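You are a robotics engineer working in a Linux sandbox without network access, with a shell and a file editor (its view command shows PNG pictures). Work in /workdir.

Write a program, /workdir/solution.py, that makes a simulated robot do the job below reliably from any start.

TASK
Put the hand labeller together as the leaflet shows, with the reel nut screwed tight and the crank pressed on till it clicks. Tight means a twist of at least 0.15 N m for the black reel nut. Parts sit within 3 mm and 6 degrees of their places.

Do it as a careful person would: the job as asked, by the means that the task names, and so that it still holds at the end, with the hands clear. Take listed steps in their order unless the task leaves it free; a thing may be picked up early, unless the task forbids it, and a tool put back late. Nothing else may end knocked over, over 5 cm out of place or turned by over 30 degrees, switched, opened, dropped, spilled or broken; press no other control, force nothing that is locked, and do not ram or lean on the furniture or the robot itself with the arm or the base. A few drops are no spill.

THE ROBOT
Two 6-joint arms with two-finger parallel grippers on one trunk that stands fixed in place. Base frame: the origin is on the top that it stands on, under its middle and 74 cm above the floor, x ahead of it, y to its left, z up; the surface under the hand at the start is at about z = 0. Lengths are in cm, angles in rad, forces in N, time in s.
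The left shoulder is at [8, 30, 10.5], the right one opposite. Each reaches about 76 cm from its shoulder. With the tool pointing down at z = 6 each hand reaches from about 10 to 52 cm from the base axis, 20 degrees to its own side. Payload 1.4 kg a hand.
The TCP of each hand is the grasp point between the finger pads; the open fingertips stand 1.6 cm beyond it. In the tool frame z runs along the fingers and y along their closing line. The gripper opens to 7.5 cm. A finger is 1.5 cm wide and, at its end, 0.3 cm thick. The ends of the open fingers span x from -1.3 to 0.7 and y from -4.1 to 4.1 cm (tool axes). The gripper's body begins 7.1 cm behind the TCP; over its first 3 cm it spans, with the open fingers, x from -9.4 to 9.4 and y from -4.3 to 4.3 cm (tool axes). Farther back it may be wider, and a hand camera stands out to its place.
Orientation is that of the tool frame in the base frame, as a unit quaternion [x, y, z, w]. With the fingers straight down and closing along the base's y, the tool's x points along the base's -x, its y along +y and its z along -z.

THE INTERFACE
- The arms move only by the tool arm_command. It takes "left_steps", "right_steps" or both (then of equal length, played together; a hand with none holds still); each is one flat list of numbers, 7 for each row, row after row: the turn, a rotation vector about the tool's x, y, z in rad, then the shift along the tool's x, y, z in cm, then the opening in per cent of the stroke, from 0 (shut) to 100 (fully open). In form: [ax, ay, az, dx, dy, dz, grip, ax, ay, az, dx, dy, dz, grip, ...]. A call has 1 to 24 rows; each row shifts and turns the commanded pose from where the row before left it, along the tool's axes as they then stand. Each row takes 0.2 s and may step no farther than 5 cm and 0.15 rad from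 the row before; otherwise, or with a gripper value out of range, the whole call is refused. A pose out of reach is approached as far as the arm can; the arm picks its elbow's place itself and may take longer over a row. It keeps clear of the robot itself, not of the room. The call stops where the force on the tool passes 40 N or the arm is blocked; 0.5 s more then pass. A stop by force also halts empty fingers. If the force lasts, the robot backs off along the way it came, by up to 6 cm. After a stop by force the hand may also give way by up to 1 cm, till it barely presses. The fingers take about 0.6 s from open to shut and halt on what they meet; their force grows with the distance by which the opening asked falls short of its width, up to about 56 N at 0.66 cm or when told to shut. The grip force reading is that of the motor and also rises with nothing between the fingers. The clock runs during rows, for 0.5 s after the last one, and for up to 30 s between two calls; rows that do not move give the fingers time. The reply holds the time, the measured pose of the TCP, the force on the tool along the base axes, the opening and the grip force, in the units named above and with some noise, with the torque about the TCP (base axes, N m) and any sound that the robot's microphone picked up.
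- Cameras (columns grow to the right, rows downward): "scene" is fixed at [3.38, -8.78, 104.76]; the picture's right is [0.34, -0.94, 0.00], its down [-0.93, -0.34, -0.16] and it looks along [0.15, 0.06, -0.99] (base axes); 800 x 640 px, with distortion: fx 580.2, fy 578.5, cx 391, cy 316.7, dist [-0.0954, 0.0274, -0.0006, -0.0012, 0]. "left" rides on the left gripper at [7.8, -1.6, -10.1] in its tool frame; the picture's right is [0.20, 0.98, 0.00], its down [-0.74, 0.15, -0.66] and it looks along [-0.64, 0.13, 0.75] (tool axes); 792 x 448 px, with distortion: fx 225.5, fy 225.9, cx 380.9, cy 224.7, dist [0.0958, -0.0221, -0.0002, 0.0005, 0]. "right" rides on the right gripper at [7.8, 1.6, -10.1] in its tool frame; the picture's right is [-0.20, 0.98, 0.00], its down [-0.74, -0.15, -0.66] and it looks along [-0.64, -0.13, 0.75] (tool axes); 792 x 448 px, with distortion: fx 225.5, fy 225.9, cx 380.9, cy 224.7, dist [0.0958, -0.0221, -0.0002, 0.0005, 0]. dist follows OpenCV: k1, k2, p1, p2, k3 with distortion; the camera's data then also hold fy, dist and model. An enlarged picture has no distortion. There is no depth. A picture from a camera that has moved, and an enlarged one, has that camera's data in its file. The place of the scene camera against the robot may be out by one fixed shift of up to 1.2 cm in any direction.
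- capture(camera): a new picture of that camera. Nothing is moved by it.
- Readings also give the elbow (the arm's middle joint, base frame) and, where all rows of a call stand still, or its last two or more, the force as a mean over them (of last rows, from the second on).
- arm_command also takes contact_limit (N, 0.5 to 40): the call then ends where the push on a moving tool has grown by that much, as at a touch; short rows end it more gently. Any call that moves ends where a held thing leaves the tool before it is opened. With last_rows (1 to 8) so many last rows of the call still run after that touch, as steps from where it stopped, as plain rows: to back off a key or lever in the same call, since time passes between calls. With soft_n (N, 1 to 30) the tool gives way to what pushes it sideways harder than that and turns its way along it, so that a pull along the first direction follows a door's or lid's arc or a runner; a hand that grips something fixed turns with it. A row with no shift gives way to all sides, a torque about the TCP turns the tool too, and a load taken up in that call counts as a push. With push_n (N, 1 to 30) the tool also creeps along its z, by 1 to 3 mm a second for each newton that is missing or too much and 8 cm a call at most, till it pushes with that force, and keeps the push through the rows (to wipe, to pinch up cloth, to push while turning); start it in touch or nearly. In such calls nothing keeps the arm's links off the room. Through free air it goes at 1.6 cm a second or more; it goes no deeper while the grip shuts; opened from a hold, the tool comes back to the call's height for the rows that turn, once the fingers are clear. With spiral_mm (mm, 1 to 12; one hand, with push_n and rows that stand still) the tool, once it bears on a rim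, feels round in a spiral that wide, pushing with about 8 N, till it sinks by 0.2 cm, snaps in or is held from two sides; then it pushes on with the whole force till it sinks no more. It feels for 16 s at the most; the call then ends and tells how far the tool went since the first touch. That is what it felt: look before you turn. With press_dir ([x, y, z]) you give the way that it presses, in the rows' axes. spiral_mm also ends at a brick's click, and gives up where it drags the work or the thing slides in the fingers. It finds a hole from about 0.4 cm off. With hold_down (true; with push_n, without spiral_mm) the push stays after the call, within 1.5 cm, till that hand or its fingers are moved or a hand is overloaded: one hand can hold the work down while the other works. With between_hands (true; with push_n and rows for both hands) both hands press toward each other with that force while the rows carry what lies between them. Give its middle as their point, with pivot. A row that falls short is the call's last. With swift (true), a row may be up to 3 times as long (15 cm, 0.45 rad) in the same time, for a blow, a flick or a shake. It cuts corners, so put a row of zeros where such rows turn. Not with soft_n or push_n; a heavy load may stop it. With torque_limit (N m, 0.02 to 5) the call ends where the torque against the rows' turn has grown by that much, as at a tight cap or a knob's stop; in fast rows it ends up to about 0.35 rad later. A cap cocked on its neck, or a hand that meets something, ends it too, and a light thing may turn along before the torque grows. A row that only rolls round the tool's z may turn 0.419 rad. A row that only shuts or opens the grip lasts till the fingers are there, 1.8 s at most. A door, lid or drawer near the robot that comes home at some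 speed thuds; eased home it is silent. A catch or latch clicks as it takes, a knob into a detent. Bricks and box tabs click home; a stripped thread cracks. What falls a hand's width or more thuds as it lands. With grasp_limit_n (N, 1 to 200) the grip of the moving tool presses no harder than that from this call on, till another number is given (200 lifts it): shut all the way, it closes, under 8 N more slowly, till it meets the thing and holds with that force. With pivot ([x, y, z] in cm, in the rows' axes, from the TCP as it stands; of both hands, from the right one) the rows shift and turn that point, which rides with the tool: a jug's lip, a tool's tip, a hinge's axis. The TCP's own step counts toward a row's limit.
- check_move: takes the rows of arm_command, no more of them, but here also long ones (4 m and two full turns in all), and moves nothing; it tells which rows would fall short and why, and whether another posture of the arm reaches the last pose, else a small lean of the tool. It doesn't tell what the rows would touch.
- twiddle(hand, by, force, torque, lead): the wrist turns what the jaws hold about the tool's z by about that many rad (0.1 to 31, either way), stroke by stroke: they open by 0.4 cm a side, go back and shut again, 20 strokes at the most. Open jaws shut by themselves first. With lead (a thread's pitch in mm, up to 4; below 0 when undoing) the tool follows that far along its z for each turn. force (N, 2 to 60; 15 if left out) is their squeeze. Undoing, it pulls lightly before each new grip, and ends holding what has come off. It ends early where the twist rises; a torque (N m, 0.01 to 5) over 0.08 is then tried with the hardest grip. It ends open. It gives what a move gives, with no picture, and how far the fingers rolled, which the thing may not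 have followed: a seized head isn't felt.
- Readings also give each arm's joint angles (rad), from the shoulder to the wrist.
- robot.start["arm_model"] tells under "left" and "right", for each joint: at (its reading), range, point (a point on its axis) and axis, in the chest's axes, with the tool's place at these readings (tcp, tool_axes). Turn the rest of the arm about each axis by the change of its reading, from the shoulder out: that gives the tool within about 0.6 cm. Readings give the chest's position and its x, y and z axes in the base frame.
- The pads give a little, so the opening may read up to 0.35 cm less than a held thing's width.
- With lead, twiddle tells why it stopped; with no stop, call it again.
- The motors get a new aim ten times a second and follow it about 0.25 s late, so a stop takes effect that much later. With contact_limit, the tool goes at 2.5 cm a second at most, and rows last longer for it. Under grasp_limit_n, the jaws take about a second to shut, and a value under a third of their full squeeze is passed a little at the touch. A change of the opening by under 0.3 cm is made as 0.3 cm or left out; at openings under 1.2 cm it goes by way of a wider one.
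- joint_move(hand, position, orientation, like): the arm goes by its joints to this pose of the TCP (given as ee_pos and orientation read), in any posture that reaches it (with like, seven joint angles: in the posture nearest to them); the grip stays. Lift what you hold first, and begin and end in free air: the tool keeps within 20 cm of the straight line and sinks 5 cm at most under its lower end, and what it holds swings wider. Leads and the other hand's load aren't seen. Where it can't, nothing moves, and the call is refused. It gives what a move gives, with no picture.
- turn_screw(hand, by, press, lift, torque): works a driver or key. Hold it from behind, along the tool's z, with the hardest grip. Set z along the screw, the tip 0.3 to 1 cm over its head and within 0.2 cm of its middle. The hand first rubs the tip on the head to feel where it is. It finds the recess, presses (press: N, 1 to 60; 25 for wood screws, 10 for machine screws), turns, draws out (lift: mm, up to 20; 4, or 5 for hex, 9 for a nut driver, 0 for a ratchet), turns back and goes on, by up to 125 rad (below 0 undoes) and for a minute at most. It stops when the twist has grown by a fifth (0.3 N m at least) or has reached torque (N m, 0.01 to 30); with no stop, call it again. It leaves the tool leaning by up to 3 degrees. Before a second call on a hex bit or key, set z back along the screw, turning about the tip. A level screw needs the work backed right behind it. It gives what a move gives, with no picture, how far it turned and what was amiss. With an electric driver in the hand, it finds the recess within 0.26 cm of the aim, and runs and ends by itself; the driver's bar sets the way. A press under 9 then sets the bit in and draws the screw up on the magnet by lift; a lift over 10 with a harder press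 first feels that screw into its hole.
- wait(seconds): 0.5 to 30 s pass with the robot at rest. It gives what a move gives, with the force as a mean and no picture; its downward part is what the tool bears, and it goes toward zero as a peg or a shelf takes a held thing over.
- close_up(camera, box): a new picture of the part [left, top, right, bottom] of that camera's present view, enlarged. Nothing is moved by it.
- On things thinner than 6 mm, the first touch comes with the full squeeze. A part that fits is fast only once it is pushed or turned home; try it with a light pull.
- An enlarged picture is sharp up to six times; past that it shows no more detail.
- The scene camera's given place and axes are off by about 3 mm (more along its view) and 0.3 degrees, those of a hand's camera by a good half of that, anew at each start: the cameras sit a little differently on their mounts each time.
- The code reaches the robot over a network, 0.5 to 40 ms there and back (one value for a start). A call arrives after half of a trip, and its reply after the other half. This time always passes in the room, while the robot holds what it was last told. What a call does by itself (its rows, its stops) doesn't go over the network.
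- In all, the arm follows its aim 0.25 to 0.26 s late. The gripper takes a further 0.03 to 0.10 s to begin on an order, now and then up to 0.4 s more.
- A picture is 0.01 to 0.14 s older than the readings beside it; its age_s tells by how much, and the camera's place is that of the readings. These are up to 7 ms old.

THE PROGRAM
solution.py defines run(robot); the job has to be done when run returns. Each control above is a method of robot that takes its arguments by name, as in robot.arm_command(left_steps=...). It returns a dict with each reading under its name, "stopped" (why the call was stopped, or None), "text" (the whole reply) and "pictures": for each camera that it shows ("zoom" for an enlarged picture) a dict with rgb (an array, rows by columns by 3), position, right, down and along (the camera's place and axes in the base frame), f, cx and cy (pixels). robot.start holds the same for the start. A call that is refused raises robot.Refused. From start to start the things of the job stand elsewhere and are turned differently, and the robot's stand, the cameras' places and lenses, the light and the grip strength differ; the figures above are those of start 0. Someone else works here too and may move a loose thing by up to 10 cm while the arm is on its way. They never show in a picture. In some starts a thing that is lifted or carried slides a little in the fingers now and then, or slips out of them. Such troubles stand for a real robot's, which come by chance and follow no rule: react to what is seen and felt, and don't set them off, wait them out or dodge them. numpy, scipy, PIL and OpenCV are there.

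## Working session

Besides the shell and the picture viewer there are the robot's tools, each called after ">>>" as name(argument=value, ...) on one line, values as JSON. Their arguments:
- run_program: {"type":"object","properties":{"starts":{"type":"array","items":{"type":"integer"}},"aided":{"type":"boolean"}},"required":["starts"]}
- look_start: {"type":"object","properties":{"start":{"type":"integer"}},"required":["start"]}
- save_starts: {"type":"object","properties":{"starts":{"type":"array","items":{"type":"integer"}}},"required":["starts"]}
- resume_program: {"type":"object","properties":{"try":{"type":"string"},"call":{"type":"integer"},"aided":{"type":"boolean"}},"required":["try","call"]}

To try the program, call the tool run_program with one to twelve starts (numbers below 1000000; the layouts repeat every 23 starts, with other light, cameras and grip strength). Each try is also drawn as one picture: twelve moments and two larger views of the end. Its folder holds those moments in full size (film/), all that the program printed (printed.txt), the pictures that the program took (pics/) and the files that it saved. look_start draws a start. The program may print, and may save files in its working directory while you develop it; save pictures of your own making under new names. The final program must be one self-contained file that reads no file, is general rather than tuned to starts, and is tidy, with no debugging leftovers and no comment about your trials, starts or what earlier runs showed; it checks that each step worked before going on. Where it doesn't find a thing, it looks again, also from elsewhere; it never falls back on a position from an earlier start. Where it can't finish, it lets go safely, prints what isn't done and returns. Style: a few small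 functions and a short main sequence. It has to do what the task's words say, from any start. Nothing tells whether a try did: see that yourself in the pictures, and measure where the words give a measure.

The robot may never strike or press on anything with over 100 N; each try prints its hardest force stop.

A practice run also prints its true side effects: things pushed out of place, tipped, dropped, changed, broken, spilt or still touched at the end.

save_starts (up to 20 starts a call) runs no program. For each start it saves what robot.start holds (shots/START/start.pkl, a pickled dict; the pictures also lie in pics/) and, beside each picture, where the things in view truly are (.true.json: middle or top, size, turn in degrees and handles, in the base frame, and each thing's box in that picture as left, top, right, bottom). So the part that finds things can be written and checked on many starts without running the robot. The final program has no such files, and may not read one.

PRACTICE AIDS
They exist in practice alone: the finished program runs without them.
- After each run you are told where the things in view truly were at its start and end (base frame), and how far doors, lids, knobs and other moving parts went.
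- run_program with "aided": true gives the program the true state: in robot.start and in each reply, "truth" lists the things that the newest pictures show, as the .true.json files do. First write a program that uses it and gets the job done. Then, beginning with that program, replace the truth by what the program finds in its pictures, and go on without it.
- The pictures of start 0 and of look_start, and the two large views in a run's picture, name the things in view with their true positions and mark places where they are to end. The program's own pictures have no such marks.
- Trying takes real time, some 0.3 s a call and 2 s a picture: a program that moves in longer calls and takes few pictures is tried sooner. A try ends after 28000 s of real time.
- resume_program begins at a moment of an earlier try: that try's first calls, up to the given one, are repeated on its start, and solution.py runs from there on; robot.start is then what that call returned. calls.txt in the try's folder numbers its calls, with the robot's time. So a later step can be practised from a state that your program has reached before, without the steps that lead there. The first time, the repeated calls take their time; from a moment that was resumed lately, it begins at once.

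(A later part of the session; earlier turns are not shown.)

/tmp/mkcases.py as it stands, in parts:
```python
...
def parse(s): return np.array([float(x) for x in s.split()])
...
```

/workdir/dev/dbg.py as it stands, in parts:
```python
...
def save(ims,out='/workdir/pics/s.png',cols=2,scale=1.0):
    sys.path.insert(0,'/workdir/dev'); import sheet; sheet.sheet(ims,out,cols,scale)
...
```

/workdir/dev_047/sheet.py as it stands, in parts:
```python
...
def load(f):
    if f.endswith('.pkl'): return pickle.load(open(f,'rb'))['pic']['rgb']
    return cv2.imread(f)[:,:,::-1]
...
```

>>> run_program(starts=[76,77,78,79,80,81,82,83,84,85,86,87])

```text
start 76: the program ran to its end; ended at 750 s after 501 calls; force stops 0; side effects: none; picture: runs/053_start76/film.png
truly, at the start (base frame, cm): labeller base middle [28.0, 8.0, 4.3], turned -90.0 degrees; grey reel hub middle [44.4, 38.3, 2.1], turned 142.0 degrees; ampoule label roll middle [29.5, 26.5, 1.9], turned -90.0 degrees; red reel cover middle [20.7, 38.6, 1.5], turned -166.0 degrees; white guide roller middle [11.3, -0.3, 1.4], turned -114.0 degrees; white guide roller middle [8.3, -9.4, 1.4], turned -138.0 degrees; steel peel plate middle [41.0, 2.0, 2.5], turned -90.0 degrees; blue take-up spool middle [26.8, -13.0, 2.3], turned 74.0 degrees; black drive drum middle [39.4, -3.9, 2.8], turned -96.0 degrees; orange ampoule nest middle [18.0, -15.2, 1.6], turned -3.0 degrees; black reel nut middle [43.1, 10.2, 1.5], turned -161.0 degrees; crank middle [33.6, -18.1, 1.8], turned 96.0 degrees; labeller work board middle [30.0, 8.0, 1.0], turned -90.0 degrees; labeller leaflet middle [57.5, 8.0, 13.3], turned -90.0 degrees
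truly, at the end (base frame, cm): labeller base middle [28.0, 8.0, 4.3], turned -90.0 degrees; grey reel hub middle [29.2, 15.8, 3.6], turned 100.0 degrees; ampoule label roll middle [29.2, 15.8, 3.7], turned -118.0 degrees; red reel cover middle [29.2, 15.8, 5.6], turned 104.0 degrees; white guide roller middle [26.2, 7.6, 3.7], turned -41.0 degrees; white guide roller middle [22.8, 11.6, 3.7], turned -109.0 degrees; steel peel plate middle [24.0, 4.4, 4.0], turned -90.0 degrees; blue take-up spool middle [32.2, 8.0, 3.8], turned 89.0 degrees; black drive drum middle [31.0, 1.2, 4.3], turned 69.0 degrees; orange ampoule nest middle [24.0, -1.2, 3.1], turned -90.0 degrees; black reel nut middle [29.2, 15.8, 6.9], turned -4.0 degrees; crank middle [31.0, -0.5, 7.1], turned -91.0 degrees
Trouble: the white roller isn't where it was

start 77: the program ran to its end; ended at 801 s after 614 calls; force stops 0; side effects: none; picture: runs/053_start77/film.png
truly, at the start (base frame, cm): labeller base middle [33.0, -12.0, 4.3], turned -90.0 degrees; grey reel hub middle [41.5, 18.8, 2.1], turned -147.0 degrees; ampoule label roll middle [47.9, -0.1, 1.9], turned -159.0 degrees; red reel cover middle [18.9, 17.8, 1.3], turned 57.0 degrees; white guide roller middle [23.2, -21.1, 2.2], turned -75.0 degrees; white guide roller middle [15.2, -15.8, 1.4], turned 6.0 degrees; steel peel plate middle [46.0, -18.0, 2.5], turned -90.0 degrees; blue take-up spool middle [46.6, -44.7, 2.3], turned 144.0 degrees; black drive drum middle [46.5, -11.6, 2.8], turned -56.0 degrees; orange ampoule nest middle [21.0, -37.1, 1.6], turned -132.0 degrees; black reel nut middle [40.5, 6.6, 1.5], turned 149.0 degrees; crank middle [32.7, -44.4, 1.7], turned -178.0 degrees;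 labeller work board middle [35.0, -12.0, 1.0], turned -90.0 degrees; labeller leaflet middle [62.5, -12.0, 13.3], turned -90.0 degrees; red tape gun middle [24.9, 63.5, 2.9], turned 0.0 degrees
truly, at the end (base frame, cm): labeller base middle [33.0, -12.0, 4.3], turned -90.0 degrees; grey reel hub middle [34.2, -4.2, 3.6], turned -170.0 degrees; ampoule label roll middle [34.2, -4.2, 3.7], turned -160.0 degrees; red reel cover middle [34.2, -4.2, 5.6], turned 11.0 degrees; white guide roller middle [27.8, -8.4, 3.7], turned -20.0 degrees; white guide roller middle [31.2, -12.4, 3.7], turned 5.0 degrees; steel peel plate middle [28.9, -15.6, 4.0], turned -90.0 degrees; blue take-up spool middle [37.2, -12.0, 3.8], turned -170.0 degrees; black drive drum middle [35.9, -18.8, 4.3], turned 20.0 degrees; orange ampoule nest middle [28.9, -21.2, 3.1], turned -90.0 degrees; black reel nut middle [34.2, -4.2, 6.9], turned -69.0 degrees; crank middle [35.9, -20.5, 7.1], turned -90.0 degrees; red tape gun middle [24.9, 63.5, 2.9], turned 0.0 degrees

start 78: the program ran to its end; ended at 749 s after 574 calls; force stops 0; side effects: none; picture: runs/053_start78/film.png
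truly, at the start (base frame, cm): labeller base middle [28.0, 13.0, 4.3], turned -90.0 degrees; grey reel hub middle [40.9, 39.8, 2.1], turned -90.0 degrees; ampoule label roll middle [42.0, 13.5, 1.9], turned 173.0 degrees; red reel cover middle [5.1, 15.7, 0.7], turned -158.0 degrees; white guide roller middle [8.5, 5.8, 1.4], turned -96.0 degrees; white guide roller middle [13.5, 6.0, 0.9], turned 90.0 degrees; steel peel plate middle [41.0, 7.0, 2.5], turned -90.0 degrees; blue take-up spool middle [31.9, -19.2, 2.3], turned 15.0 degrees; black drive drum middle [36.6, -4.0, 2.8], turned 2.0 degrees; orange ampoule nest middle [15.6, -17.7, 1.6], turned 135.0 degrees; black reel nut middle [35.6, 29.6, 1.5], turned -135.0 degrees; crank middle [29.5, -11.8, 2.8], turned -90.0 degrees; labeller work board middle [30.0, 13.0, 1.0], turned -90.0 degrees; labeller leaflet middle [57.3, 11.6, 13.3], turned -91.0 degrees
truly, at the end (base frame, cm): labeller base middle [28.0, 13.0, 4.3], turned -90.0 degrees; grey reel hub middle [29.2, 20.8, 3.6], turned -120.0 degrees; ampoule label roll middle [29.2, 20.8, 3.7], turned -158.0 degrees; red reel cover middle [29.2, 20.8, 5.6], turned 123.0 degrees; white guide roller middle [26.2, 12.6, 3.7], turned -10.0 degrees; white guide roller middle [22.8, 16.7, 3.7], turned -45.0 degrees; steel peel plate middle [24.0, 9.4, 4.0], turned -90.0 degrees; blue take-up spool middle [32.2, 13.1, 3.8], turned 48.0 degrees; black drive drum middle [31.0, 6.2, 4.3], turned 11.0 degrees; orange ampoule nest middle [23.9, 3.8, 3.1], turned -90.0 degrees; black reel nut middle [29.2, 20.8, 6.9], turned -153.0 degrees; crank middle [31.0, 4.4, 7.1], turned -90.0 degrees

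start 79: the program ran to its end; ended at 764 s after 602 calls; force stops 0; side effects: none; picture: runs/053_start79/film.png
truly, at the start (base frame, cm): labeller base middle [33.1, -10.1, 4.3], turned -90.0 degrees; grey reel hub middle [38.9, 21.4, 2.1], turned -27.0 degrees; ampoule label roll middle [39.6, 10.0, 1.9], turned 50.0 degrees; red reel cover middle [23.4, 13.2, 1.5], turned -161.0 degrees; white guide roller middle [21.7, -10.6, 2.2], turned -7.0 degrees; white guide roller middle [12.6, -16.7, 1.4], turned -79.0 degrees; steel peel plate middle [46.1, -16.2, 2.5], turned -90.0 degrees; blue take-up spool middle [38.1, -37.3, 2.3], turned -62.0 degrees; black drive drum middle [44.6, -9.9, 2.8], turned -70.0 degrees; orange ampoule nest middle [30.1, -39.6, 1.6], turned 90.0 degrees; black reel nut middle [43.7, -22.4, 1.5], turned -32.0 degrees; crank middle [41.9, -44.0, 1.5], turned 2.0 degrees; labeller work board middle [35.1, -10.1, 1.0], turned -90.0 degrees; labeller leaflet middle [62.3, -13.3, 13.3], turned -89.0 degrees; red tape gun middle [24.9, 63.5, 2.9], turned 0.0 degrees
truly, at the end (base frame, cm): labeller base middle [33.1, -10.1, 4.3], turned -90.0 degrees; grey reel hub middle [34.4, -2.3, 3.6], turned -56.0 degrees; ampoule label roll middle [34.4, -2.4, 3.7], turned 35.0 degrees; red reel cover middle [34.4, -2.3, 5.6], turned 168.0 degrees; white guide roller middle [31.3, -10.5, 3.7], turned -38.0 degrees; white guide roller middle [27.9, -6.4, 3.7], turned -49.0 degrees; steel peel plate middle [29.1, -13.6, 4.0], turned -90.0 degrees; blue take-up spool middle [37.3, -10.1, 3.8], turned -20.0 degrees; black drive drum middle [36.1, -16.9, 4.3], turned -7.0 degrees; orange ampoule nest middle [29.0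, -19.2, 3.1], turned -90.0 degrees; black reel nut middle [34.4, -2.3, 6.9], turned 73.0 degrees; crank middle [36.1, -18.7, 7.1], turned -89.0 degrees

start 80: the program ran to its end; ended at 797 s after 603 calls; force stops 0; side effects: none; picture: runs/053_start80/film.png
truly, at the start (base frame, cm): labeller base middle [35.4, 3.2, 4.3], turned 3.0 degrees; grey reel hub middle [48.2, 29.2, 2.1], turned -161.0 degrees; ampoule label roll middle [34.5, 16.5, 1.9], turned -90.0 degrees; red reel cover middle [30.4, 28.5, 1.5], turned 60.0 degrees; white guide roller middle [15.4, -4.7, 1.4], turned -153.0 degrees; white guide roller middle [20.9, -26.3, 2.2], turned 39.0 degrees; steel peel plate middle [46.0, -8.0, 2.5], turned -90.0 degrees; blue take-up spool middle [41.0, -36.2, 2.0], turned 116.0 degrees; black drive drum middle [46.9, -21.1, 2.8], turned -63.0 degrees; orange ampoule nest middle [22.2, -13.6, 1.6], turned 175.0 degrees; black reel nut middle [49.7, -10.4, 1.5], turned 142.0 degrees; crank middle [33.1, -34.4, 1.7], turned 118.0 degrees; labeller work board middle [35.0, -2.0, 1.0], turned -90.0 degrees; labeller leaflet middle [62.5, -2.0, 13.3], turned -90.0 degrees
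truly, at the end (base frame, cm): labeller base middle [35.4, 3.2, 4.3], turned 3.0 degrees; grey reel hub middle [27.6, 4.0, 3.6], turned 141.0 degrees; ampoule label roll middle [27.7, 4.0, 3.7], turned -122.0 degrees; red reel cover middle [27.6, 4.0, 5.6], turned 2.0 degrees; white guide roller middle [35.9, 1.4, 3.7], turned -120.0 degrees; white guide roller middle [32.1, -2.2, 3.7], turned 117.0 degrees; steel peel plate middle [39.3, -0.6, 4.0], turned 3.0 degrees; blue take-up spool middle [35.2, 7.3, 3.8], turned -163.0 degrees; black drive drum middle [42.0, 6.6, 4.3], turned -18.0 degrees; orange ampoule nest middle [44.8, -0.3, 3.1], turned 3.0 degrees; black reel nut middle [27.6, 4.0, 6.9], turned 142.0 degrees; crank middle [43.8, 6.7, 7.1], turned 4.0 degrees

start 81: the program ran to its end; ended at 1403 s after 1321 calls; force stops 0; side effects: none; picture: runs/053_start81/film.png
truly, at the start (base frame, cm): labeller base middle [33.0, -2.0, 4.3], turned -90.0 degrees; grey reel hub middle [47.8, 26.8, 2.1], turned 29.0 degrees; ampoule label roll middle [36.0, 17.9, 1.9], turned 41.0 degrees; red reel cover middle [17.2, 5.2, 1.2], turned 123.0 degrees; white guide roller middle [8.0, 15.1, 1.4], turned -167.0 degrees; white guide roller middle [26.7, -24.6, 2.2], turned -127.0 degrees; steel peel plate middle [46.0, -8.0, 2.5], turned -90.0 degrees; blue take-up spool middle [41.1, -30.2, 2.3], turned 167.0 degrees; black drive drum middle [45.8, -19.0, 2.8], turned -5.0 degrees; orange ampoule nest middle [13.9, -16.1, 0.8], turned 17.0 degrees; black reel nut middle [47.3, 3.5, 1.5], turned -160.0 degrees; crank middle [31.9, -32.6, 1.8], turned -62.0 degrees; labeller work board middle [35.0, -2.0, 1.0], turned -90.0 degrees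; labeller leaflet middle [62.0, -5.0, 13.3], turned -91.0 degrees
truly, at the end (base frame, cm): labeller base middle [33.0, -2.0, 4.3], turned -90.0 degrees; grey reel hub middle [34.2, 5.8, 3.6], turned -18.0 degrees; ampoule label roll middle [34.2, 5.8, 3.7], turned 101.0 degrees; red reel cover middle [34.2, 5.8, 5.6], turned 169.0 degrees; white guide roller middle [27.8, 1.6, 3.7], turned -151.0 degrees; white guide roller middle [31.3, -2.4, 3.7], turned -75.0 degrees; steel peel plate middle [29.0, -5.6, 4.0], turned 90.0 degrees; blue take-up spool middle [37.2, -2.0, 3.8], turned -151.0 degrees; black drive drum middle [36.0, -8.8, 4.3], turned -109.0 degrees; orange ampoule nest middle [29.0, -11.2, 3.1], turned 90.0 degrees; black reel nut middle [34.2, 5.8, 6.9], turned -4.0 degrees; crank middle [36.0, -10.6, 7.1], turned -90.0 degrees
Trouble: the orange nest slipped out of the fingers
Trouble: there is no clear way for the arm
Trouble: the peel plate slipped out of the fingers
Trouble: the hand met something
Trouble: the peel plate doesn't sit on its place
Trouble: the peel plate isn't where it was
Trouble: the peel plate isn't where it was
Trouble: the hand met something
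Trouble: the peel plate isn't between the fingers as it should be
Trouble: the peel plate isn't between the fingers as it should be
Trouble: the label roll slipped out of the fingers

start 82: the program ran to its end; ended at 824 s after 684 calls; force stops 0; side effects: none; picture: runs/053_start82/film.png
truly, at the start (base frame, cm): labeller base middle [33.0, -7.0, 4.3], turned -90.0 degrees; grey reel hub middle [48.3, 23.3, 2.1], turned 34.0 degrees; ampoule label roll middle [34.5, 11.5, 1.9], turned -90.0 degrees; red reel cover middle [26.1, 26.8, 1.4], turned 172.0 degrees; white guide roller middle [9.9, 6.8, 1.4], turned 21.0 degrees; white guide roller middle [20.7, -27.4, 2.2], turned -123.0 degrees; steel peel plate middle [46.0, -13.0, 2.5], turned -90.0 degrees; blue take-up spool middle [50.7, -41.2, 2.0], turned 44.0 degrees; black drive drum middle [45.2, -20.3, 2.8], turned 26.0 degrees; orange ampoule nest middle [27.7, -35.9, 1.6], turned 89.0 degrees; black reel nut middle [47.8, 6.4, 1.5], turned -49.0 degrees; crank middle [32.3, -26.7, 1.8], turned 170.0 degrees; labeller work board middle [35.0, -7.0, 1.0], turned -90.0 degrees; labeller leaflet middle [62.4, -7.4, 13.3], turned -91.0 degrees; red tape gun middle [24.9, 68.5, 2.9], turned 0.0 degrees
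truly, at the end (base frame, cm): labeller base middle [33.0, -7.0, 4.3], turned -90.0 degrees; grey reel hub middle [34.2, 0.8, 3.6], turned 3.0 degrees; ampoule label roll middle [34.2, 0.9, 3.7], turned -106.0 degrees; red reel cover middle [34.3, 0.8, 5.6], turned 110.0 degrees; white guide roller middle [31.2, -7.4, 3.7], turned -25.0 degrees; white guide roller middle [27.8, -3.4, 3.7], turned -50.0 degrees; steel peel plate middle [29.0, -10.6, 4.0], turned -90.0 degrees; blue take-up spool middle [37.2, -7.0, 3.8], turned 103.0 degrees; black drive drum middle [36.0, -13.8, 4.3], turned -42.0 degrees; orange ampoule nest middle [28.9, -16.1, 3.1], turned -90.0 degrees; black reel nut middle [34.2, 0.8, 6.9], turned -102.0 degrees; crank middle [36.0, -15.5, 7.1], turned -91.0 degrees

start 83: the program ran to its end; ended at 831 s after 620 calls; force stops 0; side effects: none; picture: runs/053_start83/film.png
truly, at the start (base frame, cm): labeller base middle [32.6, -12.7, 4.3], turned -89.0 degrees; grey reel hub middle [47.8, 15.6, 2.1], turned 4.0 degrees; ampoule label roll middle [42.0, 5.7, 1.9], turned -158.0 degrees; red reel cover middle [17.3, 17.2, 1.3], turned 136.0 degrees; white guide roller middle [12.3, -2.6, 1.4], turned -36.0 degrees; white guide roller middle [11.8, -8.8, 1.4], turned -23.0 degrees; steel peel plate middle [45.7, -18.5, 2.5], turned -89.0 degrees; blue take-up spool middle [47.5, -40.8, 2.3], turned 38.0 degrees; black drive drum middle [46.8, -25.4, 2.8], turned -71.0 degrees; orange ampoule nest middle [23.4, -36.6, 1.6], turned -156.0 degrees; black reel nut middle [49.2, 5.1, 1.5], turned -97.0 degrees; crank middle [32.1, -44.9, 1.8], turned 1.0 degrees; labeller work board middle [34.6, -12.7, 1.0],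 turned -89.0 degrees; labeller leaflet middle [62.5, -12.0, 13.3], turned -90.0 degrees; red tape gun middle [24.9, 63.5, 2.9], turned 0.0 degrees
truly, at the end (base frame, cm): labeller base middle [32.6, -12.7, 4.3], turned -89.0 degrees; grey reel hub middle [33.7, -4.9, 3.6], turned -39.0 degrees; ampoule label roll middle [33.8, -4.9, 3.7], turned 176.0 degrees; red reel cover middle [33.7, -4.9, 5.6], turned 105.0 degrees; white guide roller middle [30.8, -13.1, 3.7], turned -79.0 degrees; white guide roller middle [27.4, -9.2, 3.7], turned -53.0 degrees; steel peel plate middle [28.7, -16.4, 4.0], turned -89.0 degrees; blue take-up spool middle [36.8, -12.6, 3.8], turned 82.0 degrees; black drive drum middle [35.7, -19.4, 4.3], turned 142.0 degrees; orange ampoule nest middle [28.7, -22.0, 3.1], turned -89.0 degrees; black reel nut middle [33.7, -4.9, 6.9], turned -106.0 degrees; crank middle [35.8, -21.2, 7.1], turned -89.0 degrees

start 84: the program ran to its end; ended at 685 s after 477 calls; force stops 0; side effects: none; picture: runs/053_start84/film.png
truly, at the start (base frame, cm): labeller base middle [33.0, 8.0, 4.3], turned -90.0 degrees; grey reel hub middle [45.9, 34.7, 2.1], turned -66.0 degrees; ampoule label roll middle [34.5, 26.5, 1.9], turned -90.0 degrees; red reel cover middle [21.7, 34.5, 1.5], turned -21.0 degrees; white guide roller middle [12.3, 2.4, 1.4], turned 108.0 degrees; white guide roller middle [10.4, -18.7, 1.4], turned -105.0 degrees; steel peel plate middle [46.0, 2.0, 2.5], turned -90.0 degrees; blue take-up spool middle [48.9, -19.6, 2.3], turned -126.0 degrees; black drive drum middle [48.5, -10.2, 2.8], turned -7.0 degrees; orange ampoule nest middle [13.8, -9.4, 0.8], turned 157.0 degrees; black reel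 nut middle [45.3, 22.6, 1.5], turned 31.0 degrees; crank middle [31.3, -14.5, 1.8], turned 50.0 degrees; labeller work board middle [35.0, 8.0, 1.0], turned -90.0 degrees; labeller leaflet middle [62.5, 8.0, 13.3], turned -90.0 degrees
truly, at the end (base frame, cm): labeller base middle [33.0, 8.0, 4.3], turned -90.0 degrees; grey reel hub middle [34.2, 15.7, 3.6], turned -110.0 degrees; ampoule label roll middle [34.2, 15.7, 3.7], turned -103.0 degrees; red reel cover middle [34.2, 15.8, 5.6], turned -126.0 degrees; white guide roller middle [31.2, 7.6, 3.7], turned -177.0 degrees; white guide roller middle [27.8, 11.6, 3.7], turned 61.0 degrees; steel peel plate middle [29.0, 4.4, 4.0], turned -90.0 degrees; blue take-up spool middle [37.2, 8.0, 3.8], turned -93.0 degrees; black drive drum middle [36.0, 1.2, 4.3], turned 148.0 degrees; orange ampoule nest middle [29.0, -1.2, 3.1], turned -90.0 degrees; black reel nut middle [34.2, 15.8, 6.9], turned 34.0 degrees; crank middle [36.0, -0.6, 7.1], turned -91.0 degrees

start 85: the program ran to its end; ended at 818 s after 627 calls; force stops 0; side effects: none; picture: runs/053_start85/film.png
truly, at the start (base frame, cm): labeller base middle [28.0, -2.0, 4.3], turned -90.0 degrees; grey reel hub middle [44.5, 28.7, 2.1], turned 64.0 degrees; ampoule label roll middle [41.3, 7.8, 1.9], turned -178.0 degrees; red reel cover middle [25.5, 29.4, 1.5], turned 20.0 degrees; white guide roller middle [13.6, 15.7, 0.9], turned 87.0 degrees; white guide roller middle [10.5, 2.5, 1.4], turned -61.0 degrees; steel peel plate middle [41.0, -8.0, 2.5], turned -90.0 degrees; blue take-up spool middle [45.6, -34.6, 2.1], turned -71.0 degrees; black drive drum middle [42.0, -16.5, 2.8], turned -115.0 degrees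; orange ampoule nest middle [16.8, -4.5, 1.6], turned 111.0 degrees; black reel nut middle [31.3, 17.9, 1.5], turned 47.0 degrees; crank middle [27.3, -35.7, 1.5], turned -160.0 degrees; labeller work board middle [30.0, -2.0, 1.0], turned -90.0 degrees; labeller leaflet middle [56.8, 0.0, 13.3], turned -90.0 degrees
truly, at the end (base frame, cm): labeller base middle [28.0, -2.0, 4.3], turned -90.0 degrees; grey reel hub middle [29.2, 5.8, 3.6], turned 18.0 degrees; ampoule label roll middle [29.2, 5.8, 3.7], turned 170.0 degrees; red reel cover middle [29.2, 5.8, 5.6], turned -39.0 degrees; white guide roller middle [22.8, 1.7, 3.7], turned -75.0 degrees; white guide roller middle [26.2, -2.4, 3.7], turned -91.0 degrees; steel peel plate middle [24.0, -5.6, 4.0], turned -90.0 degrees; blue take-up spool middle [32.2, -2.0, 3.8], turned -27.0 degrees; black drive drum middle [31.0, -8.8, 4.3], turned 142.0 degrees; orange ampoule nest middle [23.9, -11.2, 3.1], turned -90.0 degrees; black reel nut middle [29.2, 5.8, 6.9], turned 61.0 degrees; crank middle [31.1, -10.5, 7.1], turned -89.0 degrees; labeller work board middle [30.0, -2.0, 1.0], turned -90.0 degrees

start 86: the program ran to its end; ended at 745 s after 564 calls; force stops 0; side effects: none; picture: runs/053_start86/film.png
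truly, at the start (base frame, cm): labeller base middle [33.0, 8.0, 4.3], turned -90.0 degrees; grey reel hub middle [48.3, 37.2, 2.1], turned 176.0 degrees; ampoule label roll middle [34.5, 26.5, 1.9], turned -90.0 degrees; red reel cover middle [14.5, 6.2, 0.7], turned -51.0 degrees; white guide roller middle [13.3, 29.5, 1.4], turned -113.0 degrees; white guide roller middle [17.3, -2.8, 1.4], turned 53.0 degrees; steel peel plate middle [46.0, 2.0, 2.5], turned -90.0 degrees; blue take-up spool middle [47.5, -17.1, 2.3], turned -114.0 degrees; black drive drum middle [48.4, 20.3, 2.8], turned 114.0 degrees; orange ampoule nest middle [29.2, -20.3, 1.6], turned -145.0 degrees; black reel nut middle [46.7, 28.9, 1.5], turned 34.0 degrees; crank middle [37.7, -16.0, 1.8], turned 112.0 degrees; labeller work board middle [35.0, 8.0, 1.0], turned -90.0 degrees; labeller leaflet middle [62.5, 8.0, 13.3], turned -90.0 degrees
truly, at the end (base frame, cm): labeller base middle [33.0, 8.0, 4.3], turned -90.0 degrees; grey reel hub middle [34.2, 15.8, 3.6], turned 130.0 degrees; ampoule label roll middle [34.2, 15.8, 3.7], turned -117.0 degrees; red reel cover middle [34.2, 15.8, 5.6], turned -7.0 degrees; white guide roller middle [27.8, 11.6, 3.7], turned -83.0 degrees; white guide roller middle [31.2, 7.6, 3.7], turned 130.0 degrees; steel peel plate middle [28.9, 4.4, 4.0], turned -90.0 degrees; blue take-up spool middle [37.2, 8.0, 3.8], turned -87.0 degrees; black drive drum middle [36.0, 1.2, 4.3], turned -121.0 degrees; orange ampoule nest middle [28.9, -1.2, 3.1], turned -90.0 degrees; black reel nut middle [34.2, 15.8, 6.9], turned -48.0 degrees; crank middle [36.0, -0.6, 7.1], turned -90.0 degrees
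Trouble: the black drum isn't where it was

start 87: the program ran to its end; ended at 691 s after 505 calls; force stops 0; side effects: none; picture: runs/053_start87/film.png
truly, at the start (base frame, cm): labeller base middle [33.2, -1.8, 4.3], turned -90.0 degrees; grey reel hub middle [46.8, 23.3, 2.1], turned -87.0 degrees; ampoule label roll middle [37.0, 15.9, 1.9], turned 101.0 degrees; red reel cover middle [28.5, 31.6, 1.4], turned -176.0 degrees; white guide roller middle [29.6, 24.3, 2.2], turned 60.0 degrees; white guide roller middle [21.1, -11.0, 2.2], turned 131.0 degrees; steel peel plate middle [46.2, -7.8, 2.5], turned -90.0 degrees; blue take-up spool middle [49.2, -28.4, 2.3], turned -96.0 degrees; black drive drum middle [47.9, -16.2, 2.8], turned 106.0 degrees; orange ampoule nest middle [21.6, -34.2, 1.6], turned -125.0 degrees; black reel nut middle [46.0, 1.8, 1.5], turned 30.0 degrees; crank middle [32.2, -21.8, 1.8], turned -116.0 degrees; labeller work board middle [35.2, -1.8, 1.0], turned -90.0 degrees; labeller leaflet middle [62.5, -2.0, 13.3], turned -90.0 degrees
truly, at the end (base frame, cm): labeller base middle [33.2, -1.8, 4.3], turned -90.0 degrees; grey reel hub middle [34.4, 6.0, 3.6], turned -120.0 degrees; ampoule label roll middle [34.4, 5.9, 3.7], turned 90.0 degrees; red reel cover middle [34.4, 6.0, 5.6], turned 109.0 degrees; white guide roller middle [28.0, 1.8, 3.7], turned 19.0 degrees; white guide roller middle [31.4, -2.2, 3.7], turned 131.0 degrees; steel peel plate middle [29.2, -5.4, 4.0], turned -90.0 degrees; blue take-up spool middle [37.4, -1.8, 3.8], turned -55.0 degrees; black drive drum middle [36.2, -8.7, 4.3], turned -162.0 degrees; orange ampoule nest middle [29.1, -11.1, 3.1], turned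 -90.0 degrees; black reel nut middle [34.4, 6.0, 6.9], turned -17.0 degrees; crank middle [36.2, -10.4, 7.1], turned -91.0 degrees
```

```bash
cd /workdir
python3 - <<'E'
from PIL import Image
import glob,json,numpy as np
def shots(run,pt,n=3,t0=0):
    fs=sorted(glob.glob(f'runs/{run}/pics/*_zoom.png'),key=lambda f:int(f.split('/')[-1].split('_')[0]))
    out=[]
    for i,f in enumerate(fs):
        if i<t0*len(fs): continue
        j=json.load(open(f[:-3]+'json')); c=np.array(j['position']); d=np.array(pt)-c; z=d@j['along']
        if z<=0: continue
        u=j['cx']+j['f']*(d@j['right'])/z; v=j['cy']+j['f']*(d@j['down'])/z; r=3.2*j['f']/z
        w,h=Image.open(f).size
        if np.linalg.norm(d)<22 and r<u<w-r and .7*r<v<h-.7*r: out.append((-r/np.linalg.norm(d),f,u,v,r))
    out.sort()
    return [Image.open(f).convert('RGB').crop((u-r,v-r,u+r,v+r)).resize((300,300),Image.LANCZOS) for _,f,u,v,r in out[:n]]
ims=shots('053_start81',(29,-11.2,3.5),4,0.3)+shots('053_start87',(29.1,-11.1,3.5),4,0.3)
o=Image.new('RGB',(1200,600))
for k,i in enumerate(ims): o.paste(i,(300*(k%4),300*(k//4)))
o.save('pics/s.png'); print(len(ims))
E
```

```text
8
```

View /workdir/pics/s.png

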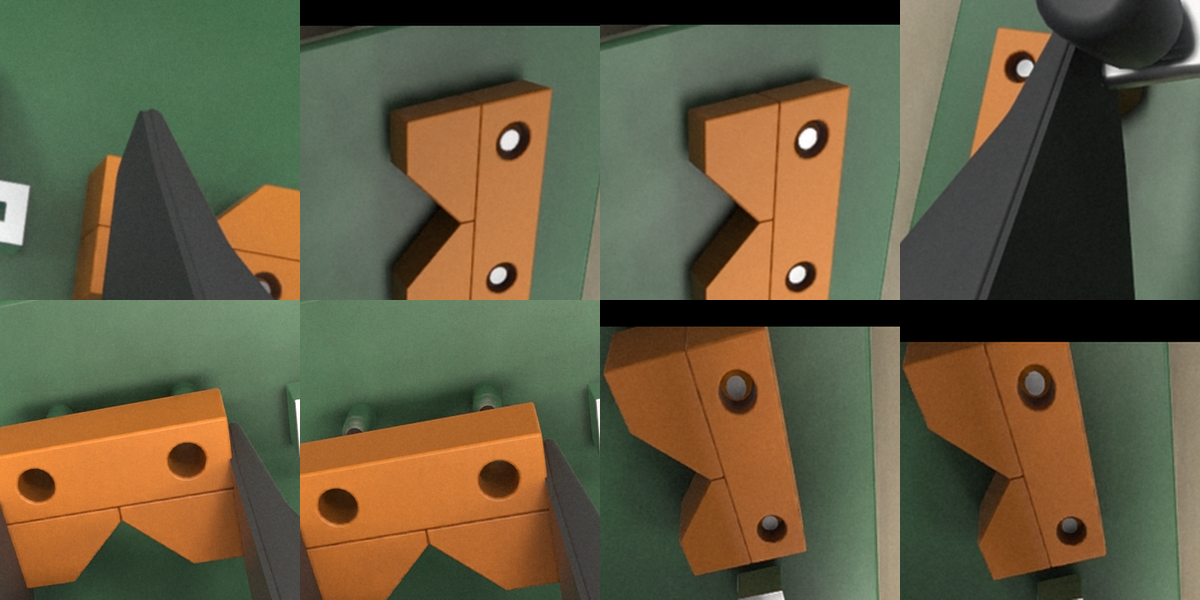

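```bash
cd /workdir; python3 - <<'E'
from PIL import Image,ImageDraw
import glob,json,numpy as np
run='053_start81'
fs=sorted(glob.glob(f'runs/{run}/pics/*_zoom.png'),key=lambda f:int(f.split('/')[-1].split('_')[0]))
ns=[(int(l.split()[0]),float(l.split()[1])) for l in open(f'runs/{run}/calls.txt') if 'close_up' in l]
sel=[]
for (c,t),f in zip(ns,fs):
    j=json.load(open(f[:-3]+'json'))
    if j['position'][2]<30 and 125<t<900 and (not sel or t-sel[-1][1]>11): sel.append((c,t,f))
sel=sel[:48]
o=Image.new('RGB',(8*200,6*114)); 
for k,(c,t,f) in enumerate(sel):
    i=Image.open(f).convert('RGB').resize((200,114)); ImageDraw.Draw(i).text((2,2),f'{c} {t:.0f}s',fill=(255,255,0)); o.paste(i,(200*(k%8),114*(k//8)))
o.save('pics/s.png'); print(len(sel))
E
```

```text
34
```

View /workdir/pics/s.png

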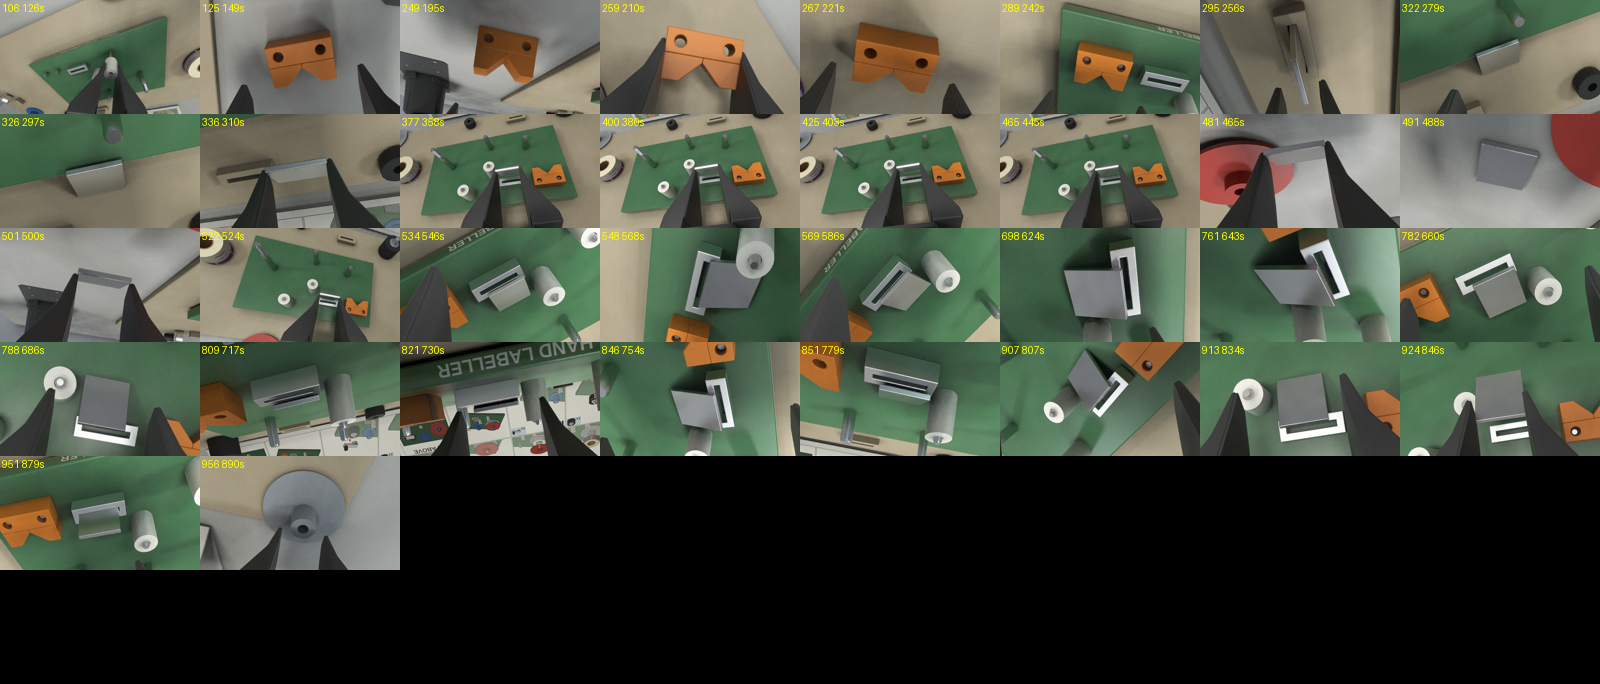

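```bash
cd /workdir && cmp solution.py final_053.py && echo same && wc -l solution.py && python3 -c "
import ast,sys
s=open('solution.py').read()
t=ast.parse(s)
print([n.name for n in t.body if isinstance(n,ast.FunctionDef)][-8:])
print([l for l in s.splitlines() if l.startswith(('import','from'))])
" && grep -nE "open\(|truth|pickle|np\.load|imread|imwrite|np\.save" solution.py; tail -70 solution.py
```

```text
same
1918 solution.py
['press_crank', 'turn_crank', 'get_ready', 'clear_hands', 'persist', 'put_away', 'leaflet', 'run']
['import contextlib', 'import copy', 'import functools', 'import itertools', 'import re', 'import cv2', 'import numpy as np', 'from numpy.linalg import inv, norm', 'from scipy.ndimage import median_filter', 'from scipy.spatial import ConvexHull', 'from scipy.spatial.transform import Rotation']
    raise Trouble("the crank doesn't stay as it is turned")


# ---------------------------------------------------------------- the job

def get_ready(bench):
    """Find the board and the base, and learn the arms' errors."""
    for least, _ in zip((0.55, 0.5, 0.35), clear_views(bench, 3)):
        with contextlib.suppress(Trouble):
            board = bench.find_board(least)
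            bench.find_base()
            bench.board = board
            break
    else:
        raise Trouble("the labeller isn't to be seen")
    calibrate(bench)


def clear_hands(bench):
    """Take each hand up from the work, letting go of what it doesn't carry, and out of the way."""
    for arm in bench.arms:
        arm.grip(0 if arm.held else max(arm.opening, arm.width + SPARE_OPENING * (arm.opening == 0)))
        rise(arm, 12 - arm.tool[2, 3])
    next(clear_views(bench, 1))


def persist(bench, action, tries):
    """Do a step; after a trouble, clear the hands, see how things stand now and try again."""
    for attempt in range(tries):
        try:
            if attempt and bench.board is not None:
                clear_hands(bench)
                bench.find_base()
                update(bench)
            return action(bench)
        except (Trouble, ValueError, bench.robot.Refused) as trouble:
            print("Trouble:", trouble)
    raise Trouble("it went wrong too often")


def put_away(bench):
    """Put down whatever is still held, and clear the hands."""
    for arm in bench.arms:
        if arm.held and not set_aside(bench, arm):
            lower(arm, lifted(arm.tool, -arm.tool[2, 3]), 8)
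            let_go(arm)
    clear_hands(bench)


def leaflet():
    """The steps of the job, each as words and an action."""
    yield "find the labeller", get_ready
    for step in JOB:
        yield f"fit the {step.kind.name}", functools.partial(put_on, step=step, shunned=[])
        if step.kind is NUT:
            yield "screw the nut tight", tighten
    yield "press the crank on", press_crank
    yield "turn the crank as the leaflet shows", turn_crank


def run(robot):
    bench, steps = Bench(robot), list(leaflet())
    try:
        while steps:
            persist(bench, steps[0][1], 15)
            steps.pop(0)
    except Trouble:
        print("Not done:", "; ".join(words for words, _ in steps))
    with contextlib.suppress(Trouble):
        persist(bench, put_away, 3)
```

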